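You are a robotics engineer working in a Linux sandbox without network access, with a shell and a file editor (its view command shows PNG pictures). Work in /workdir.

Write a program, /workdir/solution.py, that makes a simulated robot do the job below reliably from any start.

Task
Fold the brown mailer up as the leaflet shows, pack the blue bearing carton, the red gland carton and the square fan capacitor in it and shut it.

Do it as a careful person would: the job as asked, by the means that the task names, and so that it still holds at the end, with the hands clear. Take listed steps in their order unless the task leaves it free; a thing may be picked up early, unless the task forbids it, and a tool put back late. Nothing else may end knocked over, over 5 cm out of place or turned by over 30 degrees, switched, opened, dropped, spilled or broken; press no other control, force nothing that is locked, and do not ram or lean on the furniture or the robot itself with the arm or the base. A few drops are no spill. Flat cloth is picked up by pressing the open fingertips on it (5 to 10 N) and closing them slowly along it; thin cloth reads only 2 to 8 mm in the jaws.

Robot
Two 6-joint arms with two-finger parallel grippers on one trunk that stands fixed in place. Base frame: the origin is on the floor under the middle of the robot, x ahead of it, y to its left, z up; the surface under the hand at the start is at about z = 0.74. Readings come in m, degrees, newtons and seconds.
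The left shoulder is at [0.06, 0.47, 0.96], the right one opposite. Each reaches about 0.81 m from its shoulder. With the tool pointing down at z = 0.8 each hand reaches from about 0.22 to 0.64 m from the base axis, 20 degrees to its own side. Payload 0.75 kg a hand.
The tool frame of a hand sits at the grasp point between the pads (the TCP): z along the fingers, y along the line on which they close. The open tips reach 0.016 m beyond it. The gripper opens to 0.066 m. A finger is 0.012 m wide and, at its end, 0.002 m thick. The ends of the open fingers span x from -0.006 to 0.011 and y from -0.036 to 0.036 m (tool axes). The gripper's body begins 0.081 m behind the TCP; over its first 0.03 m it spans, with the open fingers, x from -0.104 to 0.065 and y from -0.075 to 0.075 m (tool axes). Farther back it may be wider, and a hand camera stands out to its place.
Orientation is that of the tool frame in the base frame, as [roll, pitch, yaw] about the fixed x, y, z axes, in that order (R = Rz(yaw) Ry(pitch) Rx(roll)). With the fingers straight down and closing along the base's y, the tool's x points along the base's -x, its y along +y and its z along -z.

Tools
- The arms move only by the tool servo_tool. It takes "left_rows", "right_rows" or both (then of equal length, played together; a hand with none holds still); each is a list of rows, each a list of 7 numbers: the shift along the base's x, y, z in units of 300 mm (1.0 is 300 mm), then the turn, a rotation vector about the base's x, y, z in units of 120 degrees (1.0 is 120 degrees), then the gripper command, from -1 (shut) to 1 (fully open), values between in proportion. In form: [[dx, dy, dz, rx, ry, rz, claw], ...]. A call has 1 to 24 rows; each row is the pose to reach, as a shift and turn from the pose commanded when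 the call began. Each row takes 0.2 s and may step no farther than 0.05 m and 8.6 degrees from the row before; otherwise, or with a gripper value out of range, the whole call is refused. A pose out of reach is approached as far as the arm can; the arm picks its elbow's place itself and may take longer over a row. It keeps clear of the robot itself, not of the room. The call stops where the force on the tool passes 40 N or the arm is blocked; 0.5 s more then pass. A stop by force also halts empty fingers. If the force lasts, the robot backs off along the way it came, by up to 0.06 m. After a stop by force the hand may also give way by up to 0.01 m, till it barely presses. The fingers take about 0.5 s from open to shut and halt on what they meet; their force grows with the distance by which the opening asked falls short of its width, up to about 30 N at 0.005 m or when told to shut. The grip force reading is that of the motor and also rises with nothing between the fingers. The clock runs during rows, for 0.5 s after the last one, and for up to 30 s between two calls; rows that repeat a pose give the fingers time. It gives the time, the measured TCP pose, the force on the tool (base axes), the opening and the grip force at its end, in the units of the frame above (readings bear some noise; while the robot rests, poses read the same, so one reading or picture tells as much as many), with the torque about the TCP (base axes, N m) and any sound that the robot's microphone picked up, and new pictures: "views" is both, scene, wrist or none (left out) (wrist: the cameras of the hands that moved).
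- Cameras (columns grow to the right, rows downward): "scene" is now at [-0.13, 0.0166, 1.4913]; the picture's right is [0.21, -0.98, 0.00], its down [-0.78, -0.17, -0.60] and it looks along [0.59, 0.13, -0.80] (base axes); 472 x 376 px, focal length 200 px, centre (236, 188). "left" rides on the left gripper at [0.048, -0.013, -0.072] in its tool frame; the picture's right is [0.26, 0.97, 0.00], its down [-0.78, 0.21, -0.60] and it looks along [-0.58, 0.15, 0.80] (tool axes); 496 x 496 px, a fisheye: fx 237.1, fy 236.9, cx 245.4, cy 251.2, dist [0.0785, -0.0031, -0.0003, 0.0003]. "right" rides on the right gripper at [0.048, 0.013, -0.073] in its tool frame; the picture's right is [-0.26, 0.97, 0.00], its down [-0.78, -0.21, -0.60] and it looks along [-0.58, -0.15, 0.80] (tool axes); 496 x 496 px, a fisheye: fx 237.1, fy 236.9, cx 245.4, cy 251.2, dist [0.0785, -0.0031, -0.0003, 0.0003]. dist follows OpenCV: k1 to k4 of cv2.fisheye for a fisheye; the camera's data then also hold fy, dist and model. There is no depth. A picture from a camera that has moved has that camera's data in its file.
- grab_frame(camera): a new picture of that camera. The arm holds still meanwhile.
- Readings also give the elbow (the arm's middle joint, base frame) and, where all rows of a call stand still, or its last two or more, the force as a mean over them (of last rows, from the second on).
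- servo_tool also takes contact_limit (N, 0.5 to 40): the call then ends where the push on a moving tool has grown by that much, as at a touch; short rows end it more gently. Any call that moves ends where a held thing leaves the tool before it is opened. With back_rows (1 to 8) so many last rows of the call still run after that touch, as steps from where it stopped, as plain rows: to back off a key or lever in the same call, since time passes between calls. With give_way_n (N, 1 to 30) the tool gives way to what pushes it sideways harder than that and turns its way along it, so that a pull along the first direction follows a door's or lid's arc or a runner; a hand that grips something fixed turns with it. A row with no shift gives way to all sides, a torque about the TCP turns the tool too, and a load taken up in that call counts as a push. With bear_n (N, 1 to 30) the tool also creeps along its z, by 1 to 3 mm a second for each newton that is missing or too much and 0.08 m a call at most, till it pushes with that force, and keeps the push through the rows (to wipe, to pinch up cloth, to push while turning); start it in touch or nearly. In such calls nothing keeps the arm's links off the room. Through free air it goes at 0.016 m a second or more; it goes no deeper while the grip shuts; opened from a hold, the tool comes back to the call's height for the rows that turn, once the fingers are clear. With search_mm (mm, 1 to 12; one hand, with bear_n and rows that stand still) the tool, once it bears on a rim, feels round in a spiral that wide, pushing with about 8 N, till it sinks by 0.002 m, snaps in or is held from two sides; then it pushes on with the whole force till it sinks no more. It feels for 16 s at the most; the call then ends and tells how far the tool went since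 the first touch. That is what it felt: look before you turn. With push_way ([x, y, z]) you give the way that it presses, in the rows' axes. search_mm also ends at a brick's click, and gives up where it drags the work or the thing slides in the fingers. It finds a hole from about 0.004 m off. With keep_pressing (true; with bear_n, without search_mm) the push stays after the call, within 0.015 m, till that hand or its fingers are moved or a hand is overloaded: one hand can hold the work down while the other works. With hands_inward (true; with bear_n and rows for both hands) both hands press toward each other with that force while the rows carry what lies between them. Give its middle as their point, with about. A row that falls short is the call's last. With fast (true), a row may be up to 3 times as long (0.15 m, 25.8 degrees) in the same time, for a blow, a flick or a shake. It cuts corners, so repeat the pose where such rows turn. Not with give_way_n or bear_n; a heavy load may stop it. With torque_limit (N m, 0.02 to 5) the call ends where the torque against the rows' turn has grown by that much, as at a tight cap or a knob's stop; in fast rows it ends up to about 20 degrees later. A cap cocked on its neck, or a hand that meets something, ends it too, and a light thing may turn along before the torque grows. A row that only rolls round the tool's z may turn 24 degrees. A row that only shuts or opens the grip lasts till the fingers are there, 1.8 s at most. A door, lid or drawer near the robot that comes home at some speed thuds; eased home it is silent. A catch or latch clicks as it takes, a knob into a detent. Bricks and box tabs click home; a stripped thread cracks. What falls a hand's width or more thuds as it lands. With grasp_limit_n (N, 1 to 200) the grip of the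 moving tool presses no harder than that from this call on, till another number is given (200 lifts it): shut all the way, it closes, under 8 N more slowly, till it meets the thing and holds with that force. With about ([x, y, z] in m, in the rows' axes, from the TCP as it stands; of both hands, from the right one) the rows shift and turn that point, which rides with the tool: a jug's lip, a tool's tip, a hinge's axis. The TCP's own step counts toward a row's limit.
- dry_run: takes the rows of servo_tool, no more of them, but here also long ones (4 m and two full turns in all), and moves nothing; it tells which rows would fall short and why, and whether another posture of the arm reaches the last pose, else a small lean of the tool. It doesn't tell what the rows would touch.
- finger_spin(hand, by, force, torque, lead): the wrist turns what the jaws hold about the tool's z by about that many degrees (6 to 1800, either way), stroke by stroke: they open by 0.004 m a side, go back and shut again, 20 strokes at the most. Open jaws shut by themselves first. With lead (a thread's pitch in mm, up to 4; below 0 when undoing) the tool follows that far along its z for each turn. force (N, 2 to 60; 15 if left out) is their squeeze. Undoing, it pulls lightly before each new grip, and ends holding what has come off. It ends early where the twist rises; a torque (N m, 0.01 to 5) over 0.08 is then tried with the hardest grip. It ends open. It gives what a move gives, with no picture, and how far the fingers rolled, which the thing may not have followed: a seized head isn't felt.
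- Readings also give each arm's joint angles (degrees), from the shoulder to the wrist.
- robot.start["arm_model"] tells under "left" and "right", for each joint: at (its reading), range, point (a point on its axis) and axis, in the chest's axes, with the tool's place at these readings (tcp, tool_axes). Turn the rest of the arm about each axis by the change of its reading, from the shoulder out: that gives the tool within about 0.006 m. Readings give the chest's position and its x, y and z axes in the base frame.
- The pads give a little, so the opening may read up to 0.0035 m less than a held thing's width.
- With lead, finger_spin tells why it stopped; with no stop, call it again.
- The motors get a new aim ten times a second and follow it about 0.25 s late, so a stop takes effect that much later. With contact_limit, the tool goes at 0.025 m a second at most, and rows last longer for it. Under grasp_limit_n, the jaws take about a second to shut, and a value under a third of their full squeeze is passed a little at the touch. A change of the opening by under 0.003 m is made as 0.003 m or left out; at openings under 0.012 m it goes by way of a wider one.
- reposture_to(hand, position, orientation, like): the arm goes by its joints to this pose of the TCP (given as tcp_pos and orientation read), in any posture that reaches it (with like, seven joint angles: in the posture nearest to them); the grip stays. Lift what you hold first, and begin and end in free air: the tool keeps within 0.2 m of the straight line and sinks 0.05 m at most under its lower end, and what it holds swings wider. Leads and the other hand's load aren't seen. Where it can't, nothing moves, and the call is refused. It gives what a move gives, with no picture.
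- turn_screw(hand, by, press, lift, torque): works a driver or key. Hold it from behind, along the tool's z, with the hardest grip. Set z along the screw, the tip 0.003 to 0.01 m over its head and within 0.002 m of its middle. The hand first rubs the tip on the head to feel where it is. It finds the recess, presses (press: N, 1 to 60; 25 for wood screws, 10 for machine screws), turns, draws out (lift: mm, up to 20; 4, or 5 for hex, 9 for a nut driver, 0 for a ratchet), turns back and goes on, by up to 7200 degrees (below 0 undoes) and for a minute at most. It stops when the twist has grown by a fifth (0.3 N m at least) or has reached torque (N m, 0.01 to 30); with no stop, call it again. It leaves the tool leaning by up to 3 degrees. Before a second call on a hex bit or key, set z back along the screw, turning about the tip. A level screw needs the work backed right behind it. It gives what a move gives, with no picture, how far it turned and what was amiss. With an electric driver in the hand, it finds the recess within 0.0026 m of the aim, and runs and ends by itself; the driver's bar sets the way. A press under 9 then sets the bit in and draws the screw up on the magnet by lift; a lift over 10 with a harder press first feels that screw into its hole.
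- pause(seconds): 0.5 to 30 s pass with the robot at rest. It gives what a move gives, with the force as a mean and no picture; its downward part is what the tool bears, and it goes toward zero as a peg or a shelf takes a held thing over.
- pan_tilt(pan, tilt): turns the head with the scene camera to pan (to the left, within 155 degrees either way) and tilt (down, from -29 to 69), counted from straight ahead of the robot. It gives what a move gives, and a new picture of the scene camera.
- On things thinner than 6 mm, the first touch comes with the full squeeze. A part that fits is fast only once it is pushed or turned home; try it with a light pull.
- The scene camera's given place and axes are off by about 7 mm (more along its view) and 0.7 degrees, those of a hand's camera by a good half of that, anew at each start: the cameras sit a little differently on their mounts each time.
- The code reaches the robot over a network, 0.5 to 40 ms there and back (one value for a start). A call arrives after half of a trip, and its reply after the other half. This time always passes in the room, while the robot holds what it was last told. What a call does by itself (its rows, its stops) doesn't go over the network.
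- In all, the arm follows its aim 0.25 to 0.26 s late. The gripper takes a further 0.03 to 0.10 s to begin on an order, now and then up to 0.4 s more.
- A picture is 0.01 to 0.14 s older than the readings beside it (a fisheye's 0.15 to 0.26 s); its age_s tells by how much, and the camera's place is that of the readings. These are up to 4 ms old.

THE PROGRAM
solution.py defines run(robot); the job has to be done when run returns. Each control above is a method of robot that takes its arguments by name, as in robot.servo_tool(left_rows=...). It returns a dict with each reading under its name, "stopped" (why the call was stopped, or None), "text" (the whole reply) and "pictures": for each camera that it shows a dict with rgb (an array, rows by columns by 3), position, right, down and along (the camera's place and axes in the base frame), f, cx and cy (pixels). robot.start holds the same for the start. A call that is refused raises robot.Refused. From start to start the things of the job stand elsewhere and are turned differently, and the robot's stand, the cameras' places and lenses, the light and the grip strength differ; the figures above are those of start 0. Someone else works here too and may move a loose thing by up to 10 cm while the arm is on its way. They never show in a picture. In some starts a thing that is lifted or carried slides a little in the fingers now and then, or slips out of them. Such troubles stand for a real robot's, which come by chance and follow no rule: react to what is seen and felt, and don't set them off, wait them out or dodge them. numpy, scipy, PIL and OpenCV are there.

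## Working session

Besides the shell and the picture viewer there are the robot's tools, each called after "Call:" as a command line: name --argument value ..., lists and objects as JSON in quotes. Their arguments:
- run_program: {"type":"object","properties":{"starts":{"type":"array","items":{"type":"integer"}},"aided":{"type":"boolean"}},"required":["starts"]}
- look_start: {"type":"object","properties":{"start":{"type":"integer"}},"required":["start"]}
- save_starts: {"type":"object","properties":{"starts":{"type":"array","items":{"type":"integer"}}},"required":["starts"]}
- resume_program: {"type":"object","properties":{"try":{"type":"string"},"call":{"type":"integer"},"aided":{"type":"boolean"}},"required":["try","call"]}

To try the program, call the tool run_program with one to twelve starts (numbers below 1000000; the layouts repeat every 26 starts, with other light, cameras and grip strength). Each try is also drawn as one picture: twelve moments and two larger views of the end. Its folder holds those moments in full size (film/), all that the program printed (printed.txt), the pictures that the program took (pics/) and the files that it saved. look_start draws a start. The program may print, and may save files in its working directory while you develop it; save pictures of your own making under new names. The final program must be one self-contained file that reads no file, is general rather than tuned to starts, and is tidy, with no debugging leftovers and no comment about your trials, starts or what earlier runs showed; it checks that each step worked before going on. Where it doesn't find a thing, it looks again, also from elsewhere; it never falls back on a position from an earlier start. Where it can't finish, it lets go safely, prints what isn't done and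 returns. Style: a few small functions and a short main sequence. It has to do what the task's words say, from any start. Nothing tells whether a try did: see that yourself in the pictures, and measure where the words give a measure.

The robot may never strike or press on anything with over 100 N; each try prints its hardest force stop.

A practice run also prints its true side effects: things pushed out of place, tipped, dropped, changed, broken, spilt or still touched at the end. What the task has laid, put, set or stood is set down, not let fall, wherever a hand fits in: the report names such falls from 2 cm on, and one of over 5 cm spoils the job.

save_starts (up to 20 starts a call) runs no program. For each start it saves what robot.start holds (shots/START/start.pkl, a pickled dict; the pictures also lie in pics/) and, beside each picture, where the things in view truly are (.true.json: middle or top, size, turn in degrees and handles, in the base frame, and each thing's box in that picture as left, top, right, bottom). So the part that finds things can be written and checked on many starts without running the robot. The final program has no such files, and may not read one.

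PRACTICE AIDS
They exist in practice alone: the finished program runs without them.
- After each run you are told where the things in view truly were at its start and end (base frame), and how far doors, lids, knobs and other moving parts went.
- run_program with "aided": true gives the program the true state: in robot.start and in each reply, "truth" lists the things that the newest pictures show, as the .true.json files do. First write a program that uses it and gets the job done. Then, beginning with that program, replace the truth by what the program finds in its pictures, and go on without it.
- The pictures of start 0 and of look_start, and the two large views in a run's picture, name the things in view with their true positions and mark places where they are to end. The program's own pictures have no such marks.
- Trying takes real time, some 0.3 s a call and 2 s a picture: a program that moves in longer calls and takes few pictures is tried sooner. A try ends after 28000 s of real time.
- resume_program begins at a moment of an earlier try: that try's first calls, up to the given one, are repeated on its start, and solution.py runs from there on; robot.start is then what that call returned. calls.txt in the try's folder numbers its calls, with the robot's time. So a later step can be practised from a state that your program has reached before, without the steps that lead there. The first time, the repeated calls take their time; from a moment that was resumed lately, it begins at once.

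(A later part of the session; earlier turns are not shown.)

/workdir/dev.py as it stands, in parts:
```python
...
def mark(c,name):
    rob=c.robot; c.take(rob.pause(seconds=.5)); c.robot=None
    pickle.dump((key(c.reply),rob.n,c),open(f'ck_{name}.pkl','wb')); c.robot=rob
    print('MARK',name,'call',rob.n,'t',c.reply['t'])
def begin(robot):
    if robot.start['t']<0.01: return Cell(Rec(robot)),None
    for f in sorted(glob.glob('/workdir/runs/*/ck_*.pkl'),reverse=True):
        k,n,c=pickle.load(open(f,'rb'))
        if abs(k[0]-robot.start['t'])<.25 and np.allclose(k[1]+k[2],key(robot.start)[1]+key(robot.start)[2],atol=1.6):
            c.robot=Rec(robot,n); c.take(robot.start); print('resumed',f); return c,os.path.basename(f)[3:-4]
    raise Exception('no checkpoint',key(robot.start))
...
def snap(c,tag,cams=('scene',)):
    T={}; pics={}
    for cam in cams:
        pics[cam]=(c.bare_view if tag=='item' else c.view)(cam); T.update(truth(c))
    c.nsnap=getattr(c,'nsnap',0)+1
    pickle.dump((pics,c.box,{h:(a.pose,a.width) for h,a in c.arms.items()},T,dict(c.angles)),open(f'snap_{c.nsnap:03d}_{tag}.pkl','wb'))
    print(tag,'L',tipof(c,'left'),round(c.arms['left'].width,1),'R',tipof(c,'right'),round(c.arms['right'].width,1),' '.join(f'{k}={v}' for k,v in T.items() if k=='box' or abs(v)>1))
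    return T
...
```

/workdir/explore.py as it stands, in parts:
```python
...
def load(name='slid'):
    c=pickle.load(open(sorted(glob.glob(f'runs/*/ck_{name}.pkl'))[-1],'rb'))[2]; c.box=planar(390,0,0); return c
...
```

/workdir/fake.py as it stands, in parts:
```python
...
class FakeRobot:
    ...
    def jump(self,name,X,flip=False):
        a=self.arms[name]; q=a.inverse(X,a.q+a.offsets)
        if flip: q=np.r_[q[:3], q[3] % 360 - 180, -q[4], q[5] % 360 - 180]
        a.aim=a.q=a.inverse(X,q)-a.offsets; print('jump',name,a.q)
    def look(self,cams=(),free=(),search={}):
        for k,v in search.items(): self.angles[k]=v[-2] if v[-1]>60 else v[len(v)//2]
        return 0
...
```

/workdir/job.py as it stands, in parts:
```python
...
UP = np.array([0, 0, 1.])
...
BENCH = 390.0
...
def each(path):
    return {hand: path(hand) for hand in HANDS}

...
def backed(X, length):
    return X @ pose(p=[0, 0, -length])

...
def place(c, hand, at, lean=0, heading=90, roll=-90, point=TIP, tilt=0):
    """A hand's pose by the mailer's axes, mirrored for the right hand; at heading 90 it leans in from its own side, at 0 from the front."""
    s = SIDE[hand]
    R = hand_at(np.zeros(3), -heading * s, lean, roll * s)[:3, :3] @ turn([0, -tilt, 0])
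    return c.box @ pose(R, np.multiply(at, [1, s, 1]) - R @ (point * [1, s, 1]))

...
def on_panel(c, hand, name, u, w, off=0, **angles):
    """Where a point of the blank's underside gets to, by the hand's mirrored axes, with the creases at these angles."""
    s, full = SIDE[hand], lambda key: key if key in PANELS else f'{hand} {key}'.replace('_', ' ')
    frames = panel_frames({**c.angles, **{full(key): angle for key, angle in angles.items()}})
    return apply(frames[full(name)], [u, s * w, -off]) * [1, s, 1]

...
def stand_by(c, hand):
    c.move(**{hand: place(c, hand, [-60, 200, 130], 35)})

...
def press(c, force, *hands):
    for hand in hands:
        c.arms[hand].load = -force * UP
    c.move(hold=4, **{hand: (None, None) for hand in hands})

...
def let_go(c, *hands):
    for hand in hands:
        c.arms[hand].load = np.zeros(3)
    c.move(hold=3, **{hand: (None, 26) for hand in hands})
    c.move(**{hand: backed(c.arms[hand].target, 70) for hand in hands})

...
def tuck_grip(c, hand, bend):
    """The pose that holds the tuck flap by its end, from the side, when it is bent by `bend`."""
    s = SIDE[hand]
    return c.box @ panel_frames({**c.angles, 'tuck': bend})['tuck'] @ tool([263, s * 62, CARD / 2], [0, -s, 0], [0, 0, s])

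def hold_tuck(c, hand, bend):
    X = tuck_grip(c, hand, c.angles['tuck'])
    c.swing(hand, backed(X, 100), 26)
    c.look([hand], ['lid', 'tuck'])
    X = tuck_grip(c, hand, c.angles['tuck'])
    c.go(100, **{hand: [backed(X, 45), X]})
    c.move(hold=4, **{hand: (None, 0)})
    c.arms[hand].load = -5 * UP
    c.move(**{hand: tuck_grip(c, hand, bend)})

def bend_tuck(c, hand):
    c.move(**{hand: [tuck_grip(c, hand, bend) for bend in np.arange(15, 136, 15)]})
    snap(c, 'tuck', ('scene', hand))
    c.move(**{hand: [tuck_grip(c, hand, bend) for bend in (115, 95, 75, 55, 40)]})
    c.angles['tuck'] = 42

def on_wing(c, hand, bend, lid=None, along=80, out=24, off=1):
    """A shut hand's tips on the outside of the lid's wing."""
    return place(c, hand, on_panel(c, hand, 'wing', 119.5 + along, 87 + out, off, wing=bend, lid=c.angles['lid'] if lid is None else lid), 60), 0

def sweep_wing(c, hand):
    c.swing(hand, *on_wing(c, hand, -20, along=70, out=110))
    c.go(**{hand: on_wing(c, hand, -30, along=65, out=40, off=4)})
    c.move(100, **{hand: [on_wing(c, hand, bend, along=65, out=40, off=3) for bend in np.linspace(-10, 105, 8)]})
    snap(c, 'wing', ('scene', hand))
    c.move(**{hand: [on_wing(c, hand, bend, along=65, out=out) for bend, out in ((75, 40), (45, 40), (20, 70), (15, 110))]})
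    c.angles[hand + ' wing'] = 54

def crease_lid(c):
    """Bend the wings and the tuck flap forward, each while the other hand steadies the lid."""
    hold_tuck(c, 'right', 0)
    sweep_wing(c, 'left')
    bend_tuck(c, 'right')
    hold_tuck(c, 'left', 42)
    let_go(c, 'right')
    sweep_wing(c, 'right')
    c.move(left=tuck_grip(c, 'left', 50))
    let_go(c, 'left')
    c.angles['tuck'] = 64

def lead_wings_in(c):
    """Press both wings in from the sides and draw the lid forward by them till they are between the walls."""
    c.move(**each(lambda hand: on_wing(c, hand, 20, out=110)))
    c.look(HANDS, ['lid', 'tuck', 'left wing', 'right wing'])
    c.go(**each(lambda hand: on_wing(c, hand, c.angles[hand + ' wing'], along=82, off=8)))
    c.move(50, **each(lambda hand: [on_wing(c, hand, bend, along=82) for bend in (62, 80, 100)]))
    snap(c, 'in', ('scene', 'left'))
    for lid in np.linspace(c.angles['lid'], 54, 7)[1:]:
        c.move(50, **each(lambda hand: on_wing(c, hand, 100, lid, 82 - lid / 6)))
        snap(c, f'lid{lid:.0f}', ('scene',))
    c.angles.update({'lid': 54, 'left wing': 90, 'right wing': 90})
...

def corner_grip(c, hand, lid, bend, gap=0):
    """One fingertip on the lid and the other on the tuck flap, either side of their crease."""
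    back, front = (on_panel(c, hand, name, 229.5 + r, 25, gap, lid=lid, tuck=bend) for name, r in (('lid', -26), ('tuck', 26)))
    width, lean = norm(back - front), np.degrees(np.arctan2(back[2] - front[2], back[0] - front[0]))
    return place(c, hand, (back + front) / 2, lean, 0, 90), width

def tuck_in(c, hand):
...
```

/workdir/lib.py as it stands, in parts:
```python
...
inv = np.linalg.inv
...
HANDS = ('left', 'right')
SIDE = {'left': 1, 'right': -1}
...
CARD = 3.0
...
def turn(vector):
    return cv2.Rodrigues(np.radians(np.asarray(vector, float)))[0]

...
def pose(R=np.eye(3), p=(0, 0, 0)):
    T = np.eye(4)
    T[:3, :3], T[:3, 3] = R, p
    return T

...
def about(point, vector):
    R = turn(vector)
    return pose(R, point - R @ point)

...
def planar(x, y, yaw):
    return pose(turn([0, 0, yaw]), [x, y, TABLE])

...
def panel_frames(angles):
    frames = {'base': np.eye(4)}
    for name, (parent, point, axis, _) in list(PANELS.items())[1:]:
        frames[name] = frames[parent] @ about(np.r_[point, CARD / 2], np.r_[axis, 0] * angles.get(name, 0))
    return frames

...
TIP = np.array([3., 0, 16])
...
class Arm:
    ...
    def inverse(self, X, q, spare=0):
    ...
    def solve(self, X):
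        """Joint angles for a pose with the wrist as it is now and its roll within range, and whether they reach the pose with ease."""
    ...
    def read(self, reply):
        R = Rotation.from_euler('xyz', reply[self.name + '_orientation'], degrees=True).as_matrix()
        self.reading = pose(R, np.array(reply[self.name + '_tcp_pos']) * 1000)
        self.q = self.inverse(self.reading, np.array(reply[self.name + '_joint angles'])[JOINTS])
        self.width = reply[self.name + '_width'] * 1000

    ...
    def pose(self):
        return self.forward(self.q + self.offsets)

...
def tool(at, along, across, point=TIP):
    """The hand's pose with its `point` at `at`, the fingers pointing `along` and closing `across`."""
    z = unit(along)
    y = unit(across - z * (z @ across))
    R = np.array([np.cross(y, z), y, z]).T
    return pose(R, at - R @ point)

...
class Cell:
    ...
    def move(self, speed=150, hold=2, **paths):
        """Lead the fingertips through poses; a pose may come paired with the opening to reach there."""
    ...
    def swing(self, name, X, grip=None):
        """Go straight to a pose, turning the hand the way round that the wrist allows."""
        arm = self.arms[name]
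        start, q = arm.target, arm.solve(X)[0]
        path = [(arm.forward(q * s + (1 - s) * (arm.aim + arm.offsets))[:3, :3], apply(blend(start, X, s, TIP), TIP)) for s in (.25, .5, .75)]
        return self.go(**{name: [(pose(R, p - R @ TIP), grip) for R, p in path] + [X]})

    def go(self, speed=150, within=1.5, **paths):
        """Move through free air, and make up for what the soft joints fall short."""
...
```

View /workdir/v/a.png

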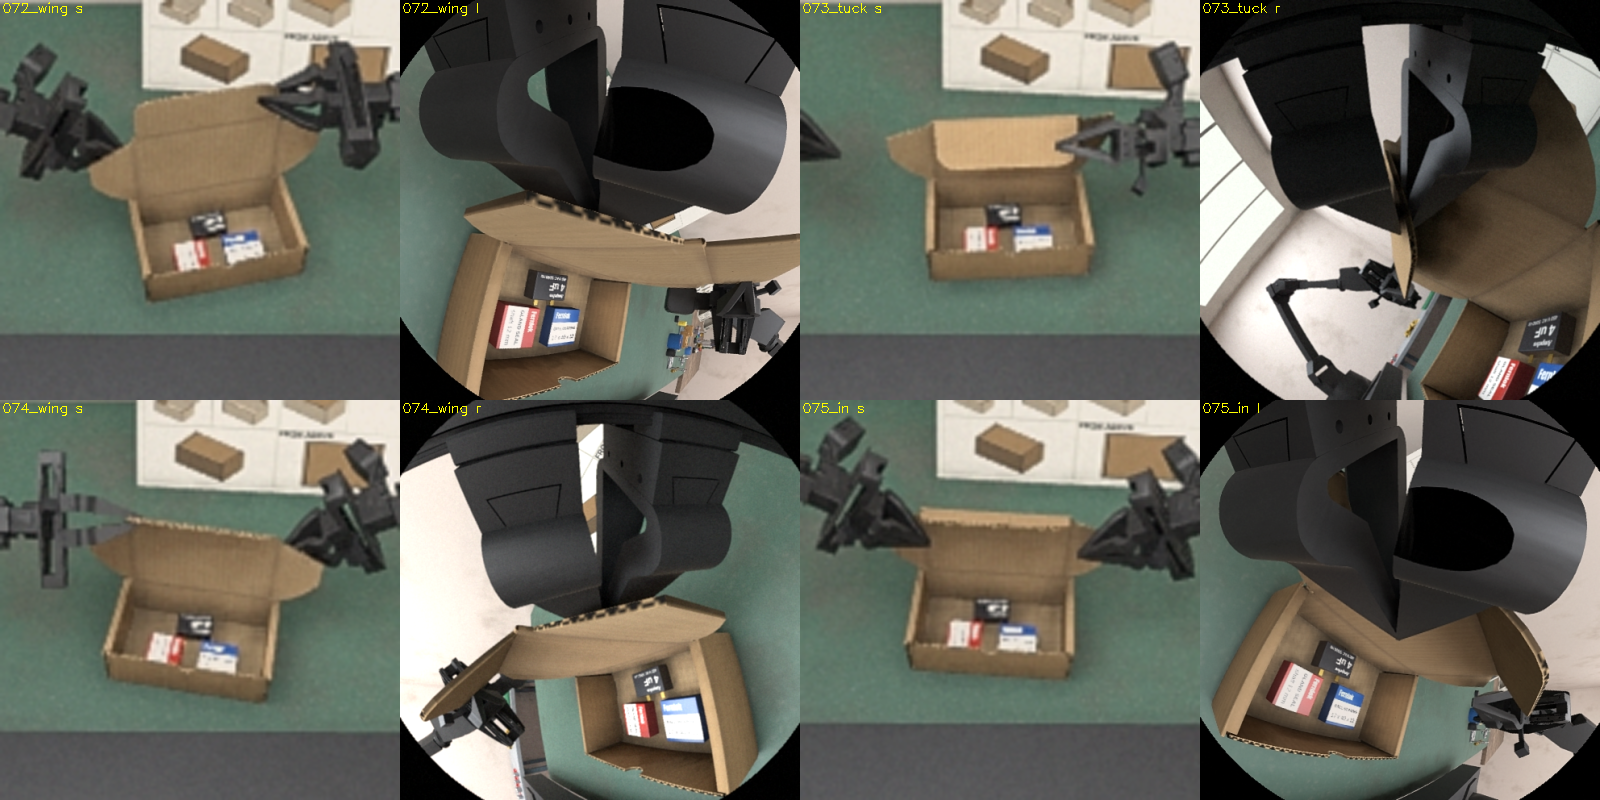

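```bash
cd /workdir
python3 - <<'EOF'
s=open('job.py').read()
a=s.index('def hold_tuck'); b=s.index('def corner_grip')
new='''def bend_tuck(c, hand):
    c.swing(hand, backed(tuck_grip(c, hand, c.angles['tuck']), 100), 26)
    c.look([hand], ['lid', 'tuck'])
    X = tuck_grip(c, hand, c.angles['tuck'])
    c.go(100, **{hand: [backed(X, 45), X]})
    c.move(hold=4, **{hand: (None, 0)})
    c.arms[hand].load = -5 * UP
    c.move(**{hand: [tuck_grip(c, hand, bend) for bend in np.arange(0, 121, 15)]})
    snap(c, 'tuck', ('scene', hand))
    c.move(**{hand: [tuck_grip(c, hand, bend) for bend in (100, 80, 60, 45)]})
    c.angles['tuck'] = 54
    let_go(c, hand)

def wing_grip(c, hand, lid, bend):
    """The pose that holds a wing of the lid by its top corner, tipped outward as far as the pinch allows."""
    s, lean, wing = SIDE[hand], np.radians(36), hand + ' wing'
    grip = tool([194, s * 121, CARD / 2], [-np.cos(lean), -s * np.sin(lean), 0], [0, 0, -s])
    return c.box @ panel_frames({**c.angles, 'lid': lid, wing: bend})[wing] @ grip @ about(TIP, [s * 5 * bend / 97, 0, 0])

def lead_wings_in(c):
    """Pinch both wings, turn them forward and draw the lid down by them till they are between the walls."""
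    held = lambda hand: wing_grip(c, hand, c.angles['lid'], c.angles[hand + ' wing'])
    c.angles.update({'left wing': 0, 'right wing': 0})
    for hand in HANDS:
        c.swing(hand, backed(held(hand), 90), 34)
    c.look(HANDS, ['lid', 'tuck', 'left wing', 'right wing'])
    c.go(100, **each(lambda hand: [backed(held(hand), 40), held(hand)]))
    c.move(hold=4, **each(lambda hand: (None, 0)))
    snap(c, 'held', ('scene', 'left'))
    for arm in c.arms.values():
        arm.load = -2 * UP
    c.move(**each(lambda hand: [wing_grip(c, hand, 0, bend) for bend in np.linspace(0, 97, 9)]))
    snap(c, 'in', ('scene', 'left'))
    c.box = c.box @ pose(p=[40, 0, 0])
    for lid in (10, 20, 30, 40, 52):
        c.move(60, **each(lambda hand: wing_grip(c, hand, lid, 97 if lid < 35 else 92)))
        snap(c, f'lid{lid:.0f}', ('scene',))
    c.angles.update({'lid': 50, 'left wing': 90, 'right wing': 90})
    for arm in c.arms.values():
        arm.load = np.zeros(3)
    c.move(hold=3, **each(lambda hand: (None, 14)))
    snap(c, 'open', ('scene', 'left'))
    c.move(80, **each(lambda hand: [backed(c.arms[hand].target, 30), c.box @ pose(p=[0, 30 * SIDE[hand], 5]) @ inv(c.box) @ backed(c.arms[hand].target, 45)]))
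    c.move(**each(lambda hand: place(c, hand, [-60, 200, 130], 35, 0, 0)))

'''
open('job.py','w').write(s[:a]+new+s[b:])
EOF
cat > solution.py <<'EOF'
import sys; sys.path.insert(0,'/workdir')
from job import *
def run(robot):
    c,at=begin(robot)
    c.angles.update({'lid':0,'tuck':0})
    bend_tuck(c,'right')
    mark(c,'tucked')
    lead_wings_in(c)
    c.look(HANDS,['lid','tuck'],{'lid':np.arange(10,66,5)})
    snap(c,'wings',('scene','left','right'))
    mark(c,'winged')
    if c.angles['lid']<42: return
    tuck_in(c,'right')
    stand_by(c,'right')
    snap(c,'end',('scene','left','right'))
EOF
python3 fake.py red -v
```

```text
  bend_tuck:473 {'r finger/tuck': 7}
  bend_tuck:475 {'r finger/tuck': 7, 'r finger/right wing': 0, 'r finger/lid': 7}
  bend_tuck:477 {'r finger/right wing': 0, 'r finger/tuck': 7}
  let_go:418 {'r finger/tuck': 7}
MARK tucked 16
  lead_wings_in:499 {'r dq': 14, 'l finger/tuck': 1, 'r finger/tuck': 1, 'hands': 12}
  lead_wings_in:503 {'hands': 12}
  lead_wings_in:503 {'hands': 12}
  lead_wings_in:503 {'hands': 12}
  lead_wings_in:503 {'hands': 17}
  lead_wings_in:503 {'l plate wrist': 0, 'r plate wrist': 0}
  lead_wings_in:508 {'l plate wrist': 0, 'l finger/tuck': 7, 'r plate wrist': 0, 'r finger/tuck': 7}
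  lead_wings_in:510 {'l plate wrist': 0, 'r plate wrist': 0}
  lead_wings_in:511 {'l plate wrist': 0, 'r plate wrist': 0}
MARK winged 37
  tuck_in:530 {'r finger/tuck': 0}
  tuck_in:530 {'r finger/tuck': 0, 'r finger/lid': 3}
  tuck_in:530 {'r finger/lid': 0, 'r finger/tuck': 0}
  tuck_in:533 {'r finger/lid': 1, 'r finger/tuck': 0}
  press:58 {'r finger/lid': 1, 'r finger/tuck': 0}
  press:58 {'r finger/lid': 1, 'r finger/tuck': 0}
  tuck_in:537 {'r finger/lid': 0, 'r finger/tuck': 0}
```

```bash
cd /workdir && python3 - <<'EOF'
s=open('job.py').read()
a=s.index('def bend_tuck'); b=s.index('def corner_grip')
new='''def bend_tuck(c, hand):
    c.swing(hand, backed(tuck_grip(c, hand, c.angles['tuck']), 100), 26)
    c.look([hand], ['lid', 'tuck'])
    X = tuck_grip(c, hand, c.angles['tuck'])
    c.go(100, **{hand: [backed(X, 45), X]})
    c.move(hold=4, **{hand: (None, 0)})
    c.arms[hand].load = -5 * UP
    c.move(**{hand: [tuck_grip(c, hand, bend) for bend in np.arange(0, 136, 15)]})
    snap(c, 'tuck', ('scene', hand))
    c.move(**{hand: [tuck_grip(c, hand, bend) for bend in (115, 95, 74)]})
    c.angles['tuck'] = 72
    let_go(c, hand)

def wing_grip(c, hand, bend):
    """The pose that holds a wing of the lid by its outer edge, tipped outward as far as the pinch allows."""
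    s, lean, wing = SIDE[hand], np.radians(70), hand + ' wing'
    grip = tool([184, s * 121, CARD / 2], [-np.cos(lean), -s * np.sin(lean), 0], [0, 0, -s])
    return c.box @ panel_frames({**c.angles, wing: bend})[wing] @ grip @ about(TIP, [s * 6 * bend / 95, 0, 0])

def bend_wings(c):
    """Pinch both wings and turn them forward together, so that the tray doesn't turn."""
    held = lambda hand: wing_grip(c, hand, c.angles[hand + ' wing'])
    arc = lambda *bends: each(lambda hand: [wing_grip(c, hand, bend) for bend in bends])
    for hand in HANDS:
        c.swing(hand, backed(held(hand), 80), 34)
    c.look(HANDS, ['lid', 'tuck', 'left wing', 'right wing'])
    c.go(100, **each(lambda hand: [backed(held(hand), 40), held(hand)]))
    c.move(hold=4, **each(lambda hand: (None, 0)))
    snap(c, 'held', ('scene', 'left'))
    c.move(**arc(*np.linspace(0, 95, 9)))
    snap(c, 'in', ('scene', 'left'))
    c.move(**arc(80, 65, 50))
    c.angles.update({'left wing': 48, 'right wing': 48})
    let_go(c, *HANDS)

def on_wing(c, hand, bend, lid=None, along=80, out=24, off=1):
    """A shut hand's tips on the outside of the lid's wing."""
    return place(c, hand, on_panel(c, hand, 'wing', 119.5 + along, 87 + out, off, wing=bend, lid=c.angles['lid'] if lid is None else lid), 60), 0

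def lead_wings_in(c):
    """Press both wings in from the sides and draw the lid forward by them till they are between the walls."""
    for hand in HANDS:
        c.swing(hand, *on_wing(c, hand, 20, out=110))
    c.look(HANDS, ['lid', 'tuck', 'left wing', 'right wing'])
    c.go(**each(lambda hand: on_wing(c, hand, c.angles[hand + ' wing'], along=82, off=8)))
    c.move(50, **each(lambda hand: [on_wing(c, hand, bend, along=82) for bend in (62, 80, 100)]))
    snap(c, 'in', ('scene', 'left'))
    for lid in np.linspace(c.angles['lid'], 54, 7)[1:]:
        c.move(50, **each(lambda hand: on_wing(c, hand, 100, lid, 82 - lid / 6)))
        snap(c, f'lid{lid:.0f}', ('scene',))
    c.angles.update({'lid': 54, 'left wing': 90, 'right wing': 90})
    c.move(40, **each(lambda hand: backed(c.arms[hand].target, 15)))
    c.move(**each(lambda hand: place(c, hand, [-60, 200, 130], 35)))

'''
open('job.py','w').write(s[:a]+new+s[b:])
EOF
cat > solution.py <<'EOF'
import sys; sys.path.insert(0,'/workdir')
from job import *
def run(robot):
    c,at=begin(robot)
    c.angles.update({'lid':0,'tuck':0,'left wing':0,'right wing':0})
    bend_tuck(c,'right')
    mark(c,'tucked')
    bend_wings(c)
    print([a.q for a in c.arms.values()])
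    mark(c,'creased')
    lead_wings_in(c)
    c.look(HANDS,['lid','tuck'],{'lid':np.arange(10,66,5)})
    snap(c,'wings',('scene','left','right'))
    mark(c,'winged')
    if c.angles['lid']<42: return
    tuck_in(c,'right')
    stand_by(c,'right')
    snap(c,'end',('scene','left','right'))
EOF
python3 fake.py red -v
```

```text
  bend_tuck:473 {'r finger/tuck': 7}
  bend_tuck:475 {'r finger/tuck': 7, 'r finger/right wing': 0, 'r finger/lid': 3}
  bend_tuck:477 {'r finger/lid': 4, 'r finger/right wing': 0}
MARK tucked 16
  bend_wings:495 {'l finger/left wing': 4, 'r finger/right wing': 4}
  bend_wings:497 {'l finger/left wing': 4, 'r finger/right wing': 4, 'l IK': 378, 'r IK': 382, 'l lim3': -2, 'r lim3': 2, 'l plate fish': 0, 'r plate fish': 0}
  bend_wings:499 {'l IK': 266, 'l lim3': -2, 'l plate fish': 0, 'r IK': 269, 'r lim3': 2, 'r plate fish': 0}
  let_go:418 {'l lim3': -2, 'l finger/left wing': 3, 'r lim3': 2, 'r finger/right wing': 3}
  let_go:419 {'l lim3': -1, 'r lim3': 2}
[array([  47.5,    9.5,  146.5,  175.4,   47.4, -167.9]), array([  48.8,    8.7,  148.3,  171.9,   45.5, -165.6])]
MARK creased 35
  lead_wings_in:513 {'l finger/left wing': 0, 'r finger/right wing': 0}
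  lead_wings_in:516 {'l finger/left wing': 0, 'r finger/right wing': 0}
  lead_wings_in:516 {'l finger/left wing': 0, 'r finger/right wing': 0}
  lead_wings_in:516 {'l finger/left wing': 0, 'r finger/right wing': 0}
  lead_wings_in:516 {'l finger/left wing': 0, 'r finger/right wing': 0}
  lead_wings_in:516 {'l finger/left wing': 5, 'r finger/right wing': 5}
  lead_wings_in:516 {'l finger/left wing': 5, 'r finger/right wing': 5}
MARK winged 47
  tuck_in:539 {'r finger/tuck': 8}
  tuck_in:539 {'r finger/tuck': 3, 'r finger/lid': 3}
  tuck_in:539 {'r finger/lid': 0, 'r finger/tuck': 0}
  tuck_in:542 {'r finger/lid': 1, 'r finger/tuck': 0}
  press:58 {'r finger/lid': 1, 'r finger/tuck': 0}
  press:58 {'r finger/lid': 1, 'r finger/tuck': 0}
  tuck_in:546 {'r finger/lid': 0, 'r finger/tuck': 0}
```

```bash
cd /workdir && cat > t16.py <<'EOF'
import pickle,glob
from job import *
c=pickle.load(open('runs/036_start25/ck_red.pkl','rb'))[2]
c.angles.update({'lid':0,'tuck':72}); c.box=planar(360,0,0)
arm=c.arms['left']; print(arm.limits.T, arm.q)
def grip(lean,bend,sg,u=184):
    lean=np.radians(lean)
    g=tool([u,121,1.5],[-np.cos(lean),-np.sin(lean),0],[0,0,-sg])
    return c.box@panel_frames({**c.angles,'left wing':bend})['left wing']@g
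for lean in (30,36,42,50,60,70,80):
  for sg in (1,-1):
    for flip in (0,1):
        X=grip(lean,0,sg); q=arm.solve(X)[0]
        if flip: q=np.r_[q[:3], q[3] % 360 - 180, -q[4], q[5] % 360 - 180]
        Q=[q]
        for b in np.arange(1,96,1.):
            q=arm.inverse(grip(lean,b,sg),q,-720); Q.append(q)
        Q=np.array(Q); print(lean,sg,flip,Q[0,3:],Q[-1,3:],'minq5',abs(Q[:,4]).min().round(),'rate',abs(np.diff(Q,axis=0)).max().round(1))
EOF
python3 t16.py
```

```text
[[-175. -104.    2. -175. -105. -175.]
 [ 175.   70.  178.  175.  126.  175.]] [  1.8 -14.7 120.7   1.8  74.5 -19.5]
30 1 0 [ 34.6  48.1 -76.8] [-33.   54.   83.3] minq5 26.0 rate 2.6
30 1 1 [-145.4  -48.1  103.2] [-175.   -59.6  259.8] minq5 26.0 rate 2.6
30 -1 0 [ 35.2  47.7 102. ] [-33.5  53.7 264.5] minq5 25.0 rate 2.7
30 -1 1 [-144.8  -47.7  -78. ] [-175.   -59.3   80.8] minq5 25.0 rate 2.7
36 1 0 [ 44.7  46.  -86.9] [-41.8  52.8  91.8] minq5 16.0 rate 4.1
36 1 1 [-135.3  -46.    93.1] [-175.   -60.2  265.7] minq5 16.0 rate 4.0
36 -1 0 [45.4 45.8 91.7] [-42.2  52.6 273. ] minq5 15.0 rate 4.4
36 -1 1 [-134.6  -45.8  -88.3] [-175.   -60.1   86.7] minq5 15.0 rate 4.3
42 1 0 [ 55.4  45.5 -97.7] [-50.6  52.8 100.5] minq5 6.0 rate 10.5
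42 1 1 [-124.6  -45.5   82.3] [-175.   -62.   271.2] minq5 6.0 rate 10.1
42 -1 0 [56.1 45.4 80.8] [-51.1  52.7 281.7] minq5 5.0 rate 13.1
42 -1 1 [-123.9  -45.4  -99.2] [-175.   -61.9   92.2] minq5 5.0 rate 12.2
50 1 0 [  69.2   47.2 -111.9] [ 175.    50.4 -201.1] minq5 8.0 rate 8.7
50 1 1 [-110.8  -47.2   68.1] [118.1 -54.7 -68.3] minq5 8.0 rate 9.0
50 -1 0 [69.9 47.3 66.6] [175.   50.5 -20.2] minq5 9.0 rate 7.6
50 -1 1 [-110.1  -47.3 -113.4] [ 117.7  -54.7 -247.1] minq5 9.0 rate 7.8
60 1 0 [  83.8   52.8 -127.3] [ 175.    59.7 -192.2] minq5 26.0 rate 3.4
60 1 1 [-96.2 -52.8  52.7] [105.8 -59.6 -55.9] minq5 26.0 rate 3.4
60 -1 0 [84.3 53.  51.4] [175.   59.7 -11.3] minq5 27.0 rate 3.3
60 -1 1 [ -95.7  -53.  -128.6] [ 105.5  -59.7 -234.8] minq5 27.0 rate 3.3
70 1 0 [  94.7   61.  -139.1] [ 175.    69.2 -184.6] minq5 44.0 rate 2.4
70 1 1 [-85.3 -61.   40.9] [ 95.9 -66.5 -45.9] minq5 44.0 rate 2.4
70 -1 0 [95.  61.3 39.8] [175.   69.2  -3.7] minq5 46.0 rate 2.4
70 -1 1 [ -85.   -61.3 -140.2] [  95.7  -66.7 -225. ] minq5 45.0 rate 2.4
80 1 0 [ 102.5   70.7 -147.7] [ 175.    78.5 -177.9] minq5 62.0 rate 2.1
80 1 1 [-77.5 -70.7  32.3] [ 88.2 -74.7 -38.3] minq5 62.0 rate 2.1
80 -1 0 [102.7  71.   31.4] [175.   78.4   3. ] minq5 64.0 rate 2.1
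80 -1 1 [ -77.3  -71.  -148.6] [  88.1  -74.9 -217.5] minq5 63.0 rate 2.1
```

```bash
cd /workdir && python3 - <<'EOF'
s=open('job.py').read()
s=s.replace('''    for hand in HANDS:
        c.swing(hand, backed(held(hand), 80), 34)
    c.look(HANDS, ['lid', 'tuck', 'left wing', 'right wing'])
    c.go(100,''','''    turn_wrists_over(c)
    for hand in HANDS:
        c.swing(hand, backed(held(hand), 80), 34)
    c.look(HANDS, ['lid', 'tuck', 'left wing', 'right wing'])
    c.go(100,''')
s=s.replace('''    let_go(c, *HANDS)

def on_wing''','''    let_go(c, *HANDS)
    turn_wrists_over(c)

def on_wing''')
s=s.replace('''def bend_wings(c):''','''def turn_wrists_over(c):
    for hand in HANDS:
        c.swing(hand, place(c, hand, [20, 280, 150], 60, roll=-45))
        c.jump(hand, c.arms[hand].target, True)

def bend_wings(c):''')
open('job.py','w').write(s)
EOF
python3 fake.py red -v; grep -n "reposture" runs/028_start25/calls.txt | head -12 | cut -c1-200
```

```text
  bend_tuck:473 {'r finger/tuck': 7}
  bend_tuck:475 {'r finger/tuck': 7, 'r finger/right wing': 0, 'r finger/lid': 3}
  bend_tuck:477 {'r finger/lid': 4, 'r finger/right wing': 0}
MARK tucked 16
jump left [   0.6   16.2  124.3 -108.   -65.    87.2]
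jump right [   1.2   15.2  126.3 -111.3  -67.3   89. ]
  bend_wings:501 {'l finger/left wing': 4, 'r finger/right wing': 4}
  bend_wings:503 {'l finger/left wing': 4, 'r finger/right wing': 4, 'hands': 19}
jump left [  0.6  16.2 124.2  72.   68.5 -92.7]
jump right [  1.2  15.2 126.3  68.6  66.  -91. ]
[array([  0.6,  16.2, 124.2,  72. ,  68.5, -92.7]), array([  1.2,  15.2, 126.3,  68.6,  66. , -91. ])]
MARK creased 41
  lead_wings_in:520 {'l finger/left wing': 0, 'r finger/right wing': 0}
  lead_wings_in:523 {'l finger/left wing': 0, 'r finger/right wing': 0}
  lead_wings_in:523 {'l finger/left wing': 0, 'r finger/right wing': 0}
  lead_wings_in:523 {'l finger/left wing': 0, 'r finger/right wing': 0}
  lead_wings_in:523 {'l finger/left wing': 0, 'r finger/right wing': 0}
  lead_wings_in:523 {'l finger/left wing': 5, 'r finger/right wing': 5}
  lead_wings_in:523 {'l finger/left wing': 5, 'r finger/right wing': 5}
MARK winged 51
  tuck_in:546 {'r finger/tuck': 8}
  tuck_in:546 {'r finger/tuck': 3, 'r finger/lid': 3}
  tuck_in:546 {'r finger/lid': 0, 'r finger/tuck': 0}
  tuck_in:549 {'r finger/lid': 1, 'r finger/tuck': 0}
  press:58 {'r finger/lid': 1, 'r finger/tuck': 0}
  press:58 {'r finger/lid': 1, 'r finger/tuck': 0}
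  tuck_in:553 {'r finger/lid': 0, 'r finger/tuck': 0}
1:1 1.2 s reposture_to
2:2 3.4 s reposture_to
196:196 243.2 s reposture_to
197:197 247.2 s reposture_to
232:232 292.2 s reposture_to
233:233 296.4 s reposture_to
```

Call:
resume_program --try "036_start25" --call 703 --aided true

```text
start 25: the program ran to its end; ended at 989 s after 84 calls; force stops 0; side effects: none; picture: runs/038_start25/film.png
truly, at the start (base frame, m): brown mailer middle [0.243, 0.058, 0.741], turned -94.0 degrees; blue bearing carton middle [0.4, 0.296, 0.748], turned 110.0 degrees; brown mailer inside top [0.247, 0.058, 0.743], turned -94.0 degrees; red gland carton middle [0.571, 0.367, 0.749], turned 108.0 degrees; square fan capacitor middle [0.488, -0.165, 0.748], turned -101.0 degrees; brown mailer right back ear middle [0.321, -0.068, 0.741], turned to 0.0 degrees (shut 90.0, open 0.0); brown mailer right outer wall middle [0.234, -0.072, 0.741], turned to -0.0 degrees (shut 90.0, open 0.0); brown mailer right wall top middle [0.231, -0.107, 0.741], turned to 0.0 degrees (shut 90.0, open 0.0); brown mailer back wall middle [0.331, 0.052, 0.741], turned to -0.0 degrees (shut 90.0, open 0.0); brown mailer right inner wall middle [0.229, -0.141, 0.741], turned to 0.0 degrees (shut 90.0, open 0.0); brown mailer right lid wing middle [0.409, -0.064, 0.741], turned to 0.0 degrees (shut 90.0, open 0.0); brown mailer right front ear middle [0.148, -0.056, 0.741], turned to -0.0 degrees (shut 90.0, open 0.0); brown mailer left inner wall middle [0.256, 0.257, 0.741], turned to 0.0 degrees (shut 90.0, open 0.0); brown mailer lid middle [0.417, 0.046, 0.741], turned to -0.0 degrees (shut 90.0, open 0.0); brown mailer front wall middle [0.155, 0.064, 0.741], turned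 to -0.0 degrees (shut 90.0, open 0.0); brown mailer left wall top middle [0.254, 0.222, 0.741], turned to 0.0 degrees (shut 90.0, open 0.0)
truly, at the end (base frame, m): brown mailer middle [0.303, -0.016, 0.741], turned -86.0 degrees; blue bearing carton middle [0.293, -0.051, 0.751], turned -85.0 degrees; brown mailer inside top [0.307, -0.016, 0.743], turned -86.0 degrees; red gland carton middle [0.287, 0.018, 0.752], turned -176.0 degrees; square fan capacitor middle [0.333, -0.01, 0.751], turned 99.0 degrees; brown mailer right lid wing middle [0.347, -0.117, 0.859], turned to 45.3 degrees (shut 90.0, open 0.0); brown mailer left lid wing middle [0.332, 0.09, 0.859], turned to 43.4 degrees (shut 90.0, open 0.0); brown mailer right wall top middle [0.311, -0.111, 0.804], turned to 94.1 degrees (shut 90.0, open 0.0); brown mailer left wall top middle [0.296, 0.079, 0.805], turned to 79.9 degrees (shut 90.0, open 0.0); brown mailer right outer wall middle [0.311, -0.114, 0.773], turned to 89.6 degrees (shut 90.0, open 0.0); brown mailer right back ear middle [0.341, -0.109, 0.771], turned to 89.5 degrees (shut 90.0, open 0.0); brown mailer left outer wall middle [0.296, 0.082, 0.773], turned to 89.6 degrees (shut 90.0, open 0.0); brown mailer right inner wall middle [0.31, -0.107, 0.773], turned to 85.2 degrees (shut 90.0, open 0.0); brown mailer left back ear middle [0.327, 0.081, 0.771], turned to 89.5 degrees (shut 90.0, open 0.0); brown mailer left inner wall middle [0.297, 0.075, 0.775], turned to 99.3 degrees (shut 90.0, open 0.0); brown mailer right front ear middle [0.279, -0.113, 0.772], turned to 89.5 degrees (shut 90.0, open 0.0)
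truly, parts that move: brown mailer right back ear turns from 90 (shut) to 0 (open) degrees: 0 at the start, 0 to 89.5 on the way, 89.5 at the end; brown mailer right outer wall turns from 90 (shut) to 0 (open) degrees: -0 at the start, -0 to 89.6 on the way, 89.6 at the end; brown mailer right wall top turns from 90 (shut) to 0 (open) degrees: 0 at the start, 0 to 94.4 on the way, 94.1 at the end; brown mailer back wall turns from 90 (shut) to 0 (open) degrees: -0 at the start, -0 to 91.2 on the way, 89.3 at the end; brown mailer right inner wall turns from 90 (shut) to 0 (open) degrees: 0 at the start, 0 to 85.2 on the way, 85.2 at the end; brown mailer right lid wing turns from 90 (shut) to 0 (open) degrees: 0 at the start, -17.2 to 91.3 on the way, 45.3 at the end; brown mailer right front ear turns from 90 (shut) to 0 (open) degrees: -0 at the start, -0 to 89.5 on the way, 89.5 at the end; brown mailer left inner wall turns from 90 (shut) to 0 (open) degrees: 0 at the start, 0 to 99.4 on the way, 99.3 at the end
op=79.9 Rtop=94.2 RbackE=89.5 LbackE=89.5 Router=89.6 Louter=89.6 Linner=99.3 Rinner=85.2 lid=-7.5
in L [ 35.9  88.3 134.9] 2.0 R [ 36.4 -86.7 133.1] 2.0 box=([0.376, -0.009, 0.745], 5.0, 4) Lwing=87.4 Rwing=91.3 Rtop=94.1 Ltop=79.9 lid=-4.6 tuck=62.5 Rinner=85.2 Router=89.6 Linner=99.3 RbackE=89.5 Louter=89.6
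[array([  1.2,  15.3, 125.9,  74.4,  65.6, -92.1]), array([  1.1,  20.4, 117.2,  65. ,  69.1, -88.1])]
MARK creased call 753 t 959.9
look l r n 363 moved 4.1 [382.3  -5.3   4. ] err [3.3 0.7 0. ] Linner=90/99.3 Rinner=90/85.2 Ltop=90/79.9 Rtop=90/94.1 Lwing=49/42.6 Rwing=53/45.6
in L [ 40.4  85.7 146.4] 0.0 R [ 39.9 -84.8 148.3] 0.0 box=([0.359, -0.01, 0.741], 4.0, 0) Lwing=43.5 Rwing=45.6 lid=1.8 tuck=62.4 Ltop=79.9 Rtop=94.1 LbackE=89.5 RbackE=89.5 Linner=99.3 Louter=89.6 Router=89.6
lid7 L [ 26.   85.2 142.1] 0.0 R [ 26.1 -84.6 143.1] 0.0 box=([0.349, -0.012, 0.741], 4.0, 0) Lwing=43.5 Rwing=45.5 lid=3.8 Ltop=79.9 Rtop=94.1 tuck=62.3 LbackE=89.5 RbackE=89.5 Linner=99.3 Louter=89.6 Router=89.6
lid16 L [ 14.   84.2 135.3] 0.0 R [ 14.2 -84.2 135.7] 0.0 box=([0.337, -0.014, 0.741], 4.0, 0) Lwing=43.5 Rwing=45.5 lid=3.5 Ltop=79.9 Rtop=94.1 tuck=62.3 LbackE=89.5 RbackE=89.5 Linner=99.3 Louter=89.6 Router=89.6
lid26 L [  2.9  85.  122.5] 0.0 R [  3.7 -85.5 127.1] 0.0 box=([0.326, -0.014, 0.741], 4.0, 0) Lwing=43.5 Rwing=45.4 Ltop=79.9 Rtop=94.1 lid=3.5 LbackE=89.5 RbackE=89.5 Linner=99.3 Louter=89.6 tuck=62.3 Router=89.6
lid35 L [ -5.7  85.4 111.9] 0.0 R [ -4.7 -86.3 114.1] 0.0 box=([0.316, -0.015, 0.741], 4.0, 0) Lwing=43.5 Rwing=45.4 Ltop=79.9 Rtop=94.1 LbackE=89.5 RbackE=89.5 lid=3.0 Linner=99.3 Louter=89.6 Router=89.6 Rinner=85.2
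lid45 L [-11.   84.6 100.5] 0.0 R [ -9.9 -84.3 102.6] 0.0 box=([0.309, -0.015, 0.741], 4.0, 0) Lwing=43.5 Rwing=45.3 Ltop=79.9 Rtop=94.1 LbackE=89.5 RbackE=89.5 lid=2.6 Linner=99.3 Louter=89.6 Router=89.6 Rinner=85.2
lid54 L [-14.9  84.5  89.1] 0.0 R [-13.1 -84.1  89.2] 0.0 box=([0.305, -0.016, 0.741], 4.0, 0) Lwing=43.4 Rwing=45.3 Ltop=79.9 Rtop=94.1 LbackE=89.5 RbackE=89.5 Linner=99.3 Louter=89.6 Router=89.6 Rinner=85.2 lid=2.3
look l r n 352 moved 77.1 [306.6 -14.3   4.6] err [3.6 1.7 0.6] Linner=90/99.3 Rinner=90/85.2 Ltop=90/79.9 Rtop=90/94.1 Lwing=90/43.4 Rwing=90/45.3
wings L [ 18.3 202.1 132.9] 0.0 R [  14.3 -197.5  132.6] 0.0 box=([0.303, -0.016, 0.741], 4.0, 0) Rwing=45.3 Lwing=43.4 Rtop=94.1 Ltop=79.9 Router=89.6 RbackE=89.5 Louter=89.6 Rinner=85.2 LbackE=89.5 Linner=99.3 RfrontE=89.5
MARK winged call 787 t 988.8
```

```bash
cd /workdir && head -6 runs/038_start25/printed.txt | cut -c1-300; python3 show.py 038 "[72,73,74,75,76,78]" 5 320 ""
```

```text
resumed /workdir/runs/036_start25/ck_red.pkl
look r n 116 moved 7.5 [359.2   0.    0.4] err [2.2 5.  0.4] Rinner=90/85.0 Ltop=90/79.8 Rtop=90/94.4 tuck=-5/-0.0
tuck L [-26.6 459.6 227.4] 64.7 R [ 29.6 -60.9 147.8] 2.0 box=([0.378, -0.005, 0.741], 3.0, 0) Rwing=-17.2 tuck=121.7 lid=13.1 Rtop=94.3 Rinner=85.1 Router=89.6 RfrontE=89.5 back=90.8 front=89.4 Ltop=79.9
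MARK tucked call 718 t 889.6
look l r n 325 moved 25.0 [380.2  -5.1   2.7] err [ 3.2 -0.1 -0.3] Linner=90/99.4 Rinner=90/85.1 Ltop=90/79.9 Rtop=90/94.3 Lwing=15/1.0 Rwing=13/-4.3
held L [ 59.4 120.3 131.3] 2.0 R [  60.4 -119.7  129.9] 2.0 box=([0.374, -0.005, 0.744], 3.0, 2) Lwing=13.4 Rwing=12.1 Ltop=79.9 Rtop=94.2 RbackE=89.5 LbackE=89.5 Router=89.6 Louter=89.6 Linner=99.3 Rinner=85.2 lid=-7.5
```

View /workdir/v/a.png

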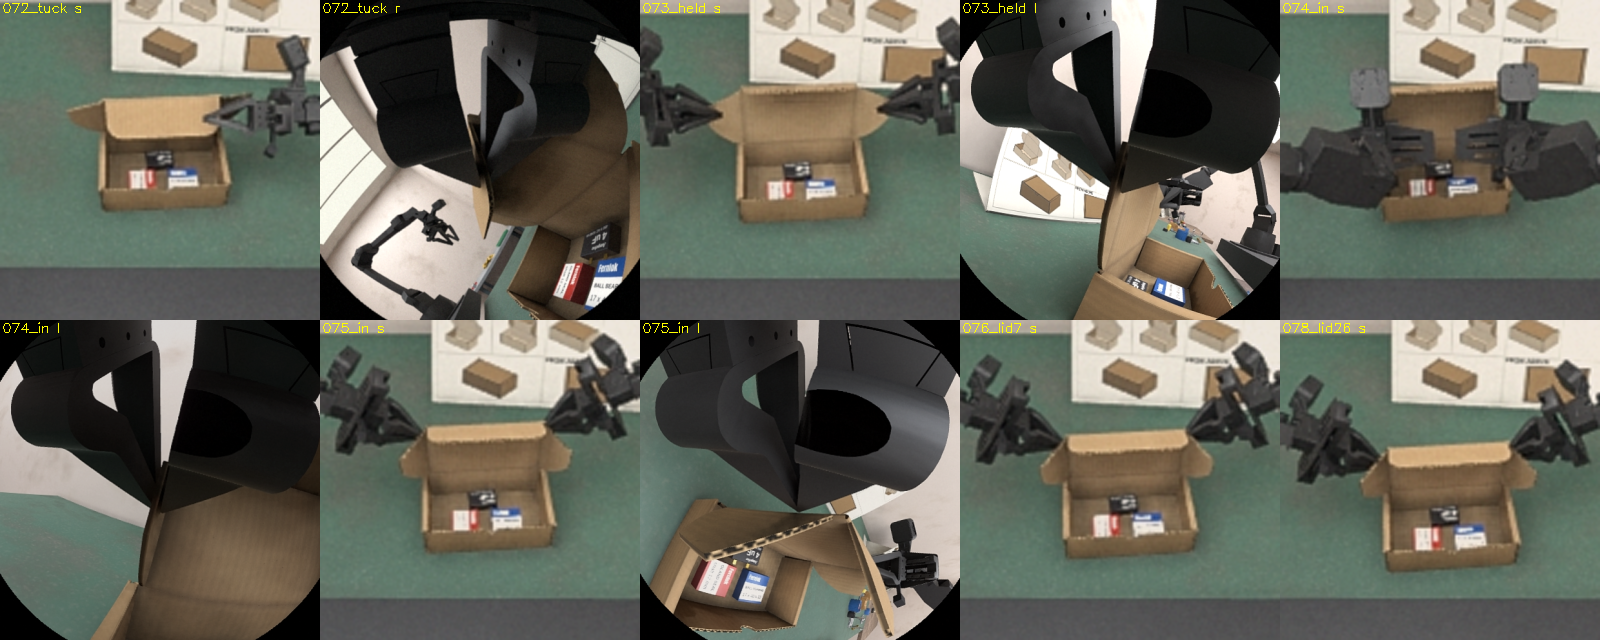

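```bash
cd /workdir
python3 - <<'EOF'
s=open('job.py').read()
a=s.index('def wing_grip'); b=s.index('def corner_grip')
new='''def wing_grip(c, hand, lid, bend):
    """The pose that holds a wing of the lid by its outer edge, tipped outward as far as the pinch allows."""
    s, lean, wing = SIDE[hand], np.radians(66 - .82 * max(lid, 0)), hand + ' wing'
    grip = tool([191, s * 120, CARD / 2], [-np.cos(lean), -s * np.sin(lean), 0], [0, 0, -s])
    return c.box @ panel_frames({**c.angles, 'lid': lid, wing: bend})[wing] @ grip @ about(TIP, [s * 8 * (bend / 98) ** 2, 0, 0])

def turn_wrists_over(c):
    for hand in HANDS:
        c.swing(hand, place(c, hand, [20, 280, 150], 60, roll=-45))
        c.jump(hand, c.arms[hand].target, True)

def lead_wings_in(c):
    """Pinch both wings, turn them forward together and draw the lid down by them till they are between the walls."""
    turn_wrists_over(c)
    for hand in HANDS:
        c.swing(hand, backed(wing_grip(c, hand, 0, 0), 80), 36)
    c.look(HANDS, ['lid', 'tuck'])
    lid = c.angles['lid']
    c.go(100, **each(lambda hand: [backed(wing_grip(c, hand, lid, 0), length) for length in (40, 0)]))
    c.move(hold=4, **each(lambda hand: (None, 0)))
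    snap(c, 'held', ('scene', 'left'))
    for arm in c.arms.values():
        arm.load = -2 * UP
    c.move(**each(lambda hand: [wing_grip(c, hand, lid, bend) for bend in np.linspace(0, 84, 8)]))
    for arm in c.arms.values():
        arm.load = np.array([0, -3 * arm.side, -2])
    c.move(**each(lambda hand: wing_grip(c, hand, 0, 98)))
    snap(c, 'in', ('scene', 'left'))
    c.squeeze = 8
    for lid in (10, 20, 30, 40, 52):
        c.move(60, **each(lambda hand: wing_grip(c, hand, lid, 98 if lid < 45 else 94)))
        snap(c, f'lid{lid:.0f}', ('scene',))
    c.angles.update({'lid': 50, 'left wing': 90, 'right wing': 90})
    c.squeeze = 200
    for arm in c.arms.values():
        arm.load = np.zeros(3)
    c.move(hold=4, **each(lambda hand: (wing_grip(c, hand, 52, 88), 12)))
    snap(c, 'open', ('scene', 'left'))
    c.move(60, **each(lambda hand: [pose(p=[0, SIDE[hand] * aside, 0]) @ backed(c.arms[hand].target, length) for length, aside in ((28, 0), (40, 30))]))
    c.move(**each(lambda hand: place(c, hand, [-40, 180, 130], 66, 30, 0)))
    turn_wrists_over(c)

'''
open('job.py','w').write(s[:a]+new+s[b:])
EOF
cat > solution.py <<'EOF'
import sys; sys.path.insert(0,'/workdir')
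from job import *
def run(robot):
    c,at=begin(robot)
    lead_wings_in(c)
    for h in HANDS: stand_by(c,h)
    c.look(HANDS,['lid','tuck'],{'lid':np.arange(10,66,5)})
    snap(c,'wings',('scene','left','right'))
    mark(c,'winged')
    if c.angles['lid']<42: return
    tuck_in(c,'right')
    stand_by(c,'right')
    snap(c,'end',('scene','left','right'))
EOF
python3 fake.py tucked -v
```

```text
jump left [   0.2   14.6  126.9 -107.3  -64.5   86.2]
jump right [   1.6   15.2  126.4 -111.5  -67.5   88.8]
  lead_wings_in:500 {'l finger/left wing': 5, 'r finger/right wing': 5}
  lead_wings_in:504 {'l finger/left wing': 5, 'r finger/right wing': 5}
  lead_wings_in:507 {'hands': 12}
  lead_wings_in:511 {'hands': 13}
  lead_wings_in:511 {'hands': 14}
  lead_wings_in:511 {'hands': 15}
  lead_wings_in:511 {'hands': 18}
  lead_wings_in:511 {'l plate wrist': 6, 'r plate wrist': 6}
  lead_wings_in:517 {'l plate wrist': 8, 'l finger/tuck': 0, 'l finger/left wing': 8, 'r plate wrist': 8, 'r finger/tuck': 0, 'r finger/right wing': 8}
  lead_wings_in:519 {'l plate wrist': 6, 'l finger/tuck': 0, 'r plate wrist': 7, 'r finger/tuck': 0, 'l plate rail': 11, 'r plate rail': 11, 'l plate fish': 8, 'r plate fish': 9}
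  lead_wings_in:520 {'l plate fish': 9, 'r plate fish': 11}
jump left [  0.2  14.6 126.9  72.7  67.9 -93.8]
jump right [  1.6  15.2 126.4  68.5  66.2 -91.1]
MARK winged 32
  tuck_in:540 {'r finger/tuck': 8}
  tuck_in:540 {'r finger/tuck': 3, 'r finger/lid': 3}
  tuck_in:540 {'r finger/lid': 0, 'r finger/tuck': 0}
  tuck_in:543 {'r finger/lid': 1, 'r finger/tuck': 0}
  press:58 {'r finger/lid': 1, 'r finger/tuck': 0}
  press:58 {'r finger/lid': 1, 'r finger/tuck': 0}
  tuck_in:547 {'r finger/lid': 0, 'r finger/tuck': 0}
```

```bash
cd /workdir && python3 - <<'EOF'
s=open('job.py').read()
s=s.replace('''    snap(c, 'held', ('scene', 'left'))
    for arm in c.arms.values():
        arm.load = -2 * UP
    c.move(**each(lambda hand: [wing_grip(c, hand, lid, bend) for bend in np.linspace(0, 84, 8)]))''','''    c.box = planar(BENCH + 35, 0, 0)
    c.move(60, **each(lambda hand: wing_grip(c, hand, 0, 0)))
    snap(c, 'held', ('scene', 'left'))
    for arm in c.arms.values():
        arm.load = -2 * UP
    c.move(**each(lambda hand: [wing_grip(c, hand, 0, bend) for bend in np.linspace(0, 84, 8)]))''')
s=s.replace("about(TIP, [s * 8 * (bend / 98) ** 2, 0, 0])","about(TIP, [s * 9 * (bend / 98) ** 2, 0, 0])")
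open('job.py','w').write(s)
EOF
python3 fake.py tucked -v
```

```text
jump left [   0.2   14.6  126.9 -107.3  -64.5   86.2]
jump right [   1.6   15.2  126.4 -111.5  -67.5   88.8]
  lead_wings_in:500 {'l finger/left wing': 5, 'r finger/right wing': 5}
  lead_wings_in:502 {'l finger/left wing': 5, 'r finger/right wing': 5}
  lead_wings_in:506 {'l finger/left wing': 5, 'r finger/right wing': 5, 'l dq': 16, 'r dq': 16}
  lead_wings_in:509 {'hands': 15}
  lead_wings_in:513 {'hands': 16}
  lead_wings_in:513 {'hands': 17}
  lead_wings_in:513 {'hands': 19}
  lead_wings_in:513 {'hands': 21}
  lead_wings_in:519 {'l finger/tuck': 0, 'l finger/left wing': 8, 'r finger/tuck': 0, 'r finger/right wing': 8}
  lead_wings_in:521 {'l finger/tuck': 0, 'r finger/tuck': 0}
jump left [  0.1  23.7 110.8  69.6  70.7 -86.8]
jump right [  1.5  23.3 111.9  66.2  68.3 -84.6]
MARK winged 33
  tuck_in:542 {'r finger/tuck': 8}
  tuck_in:542 {'r finger/tuck': 3, 'r finger/lid': 3}
  tuck_in:542 {'r finger/lid': 0, 'r finger/tuck': 0}
  tuck_in:545 {'r finger/lid': 1, 'r finger/tuck': 0}
  press:58 {'r finger/lid': 1, 'r finger/tuck': 0}
  press:58 {'r finger/lid': 1, 'r finger/tuck': 0}
  tuck_in:549 {'r finger/lid': 0, 'r finger/tuck': 0}
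```

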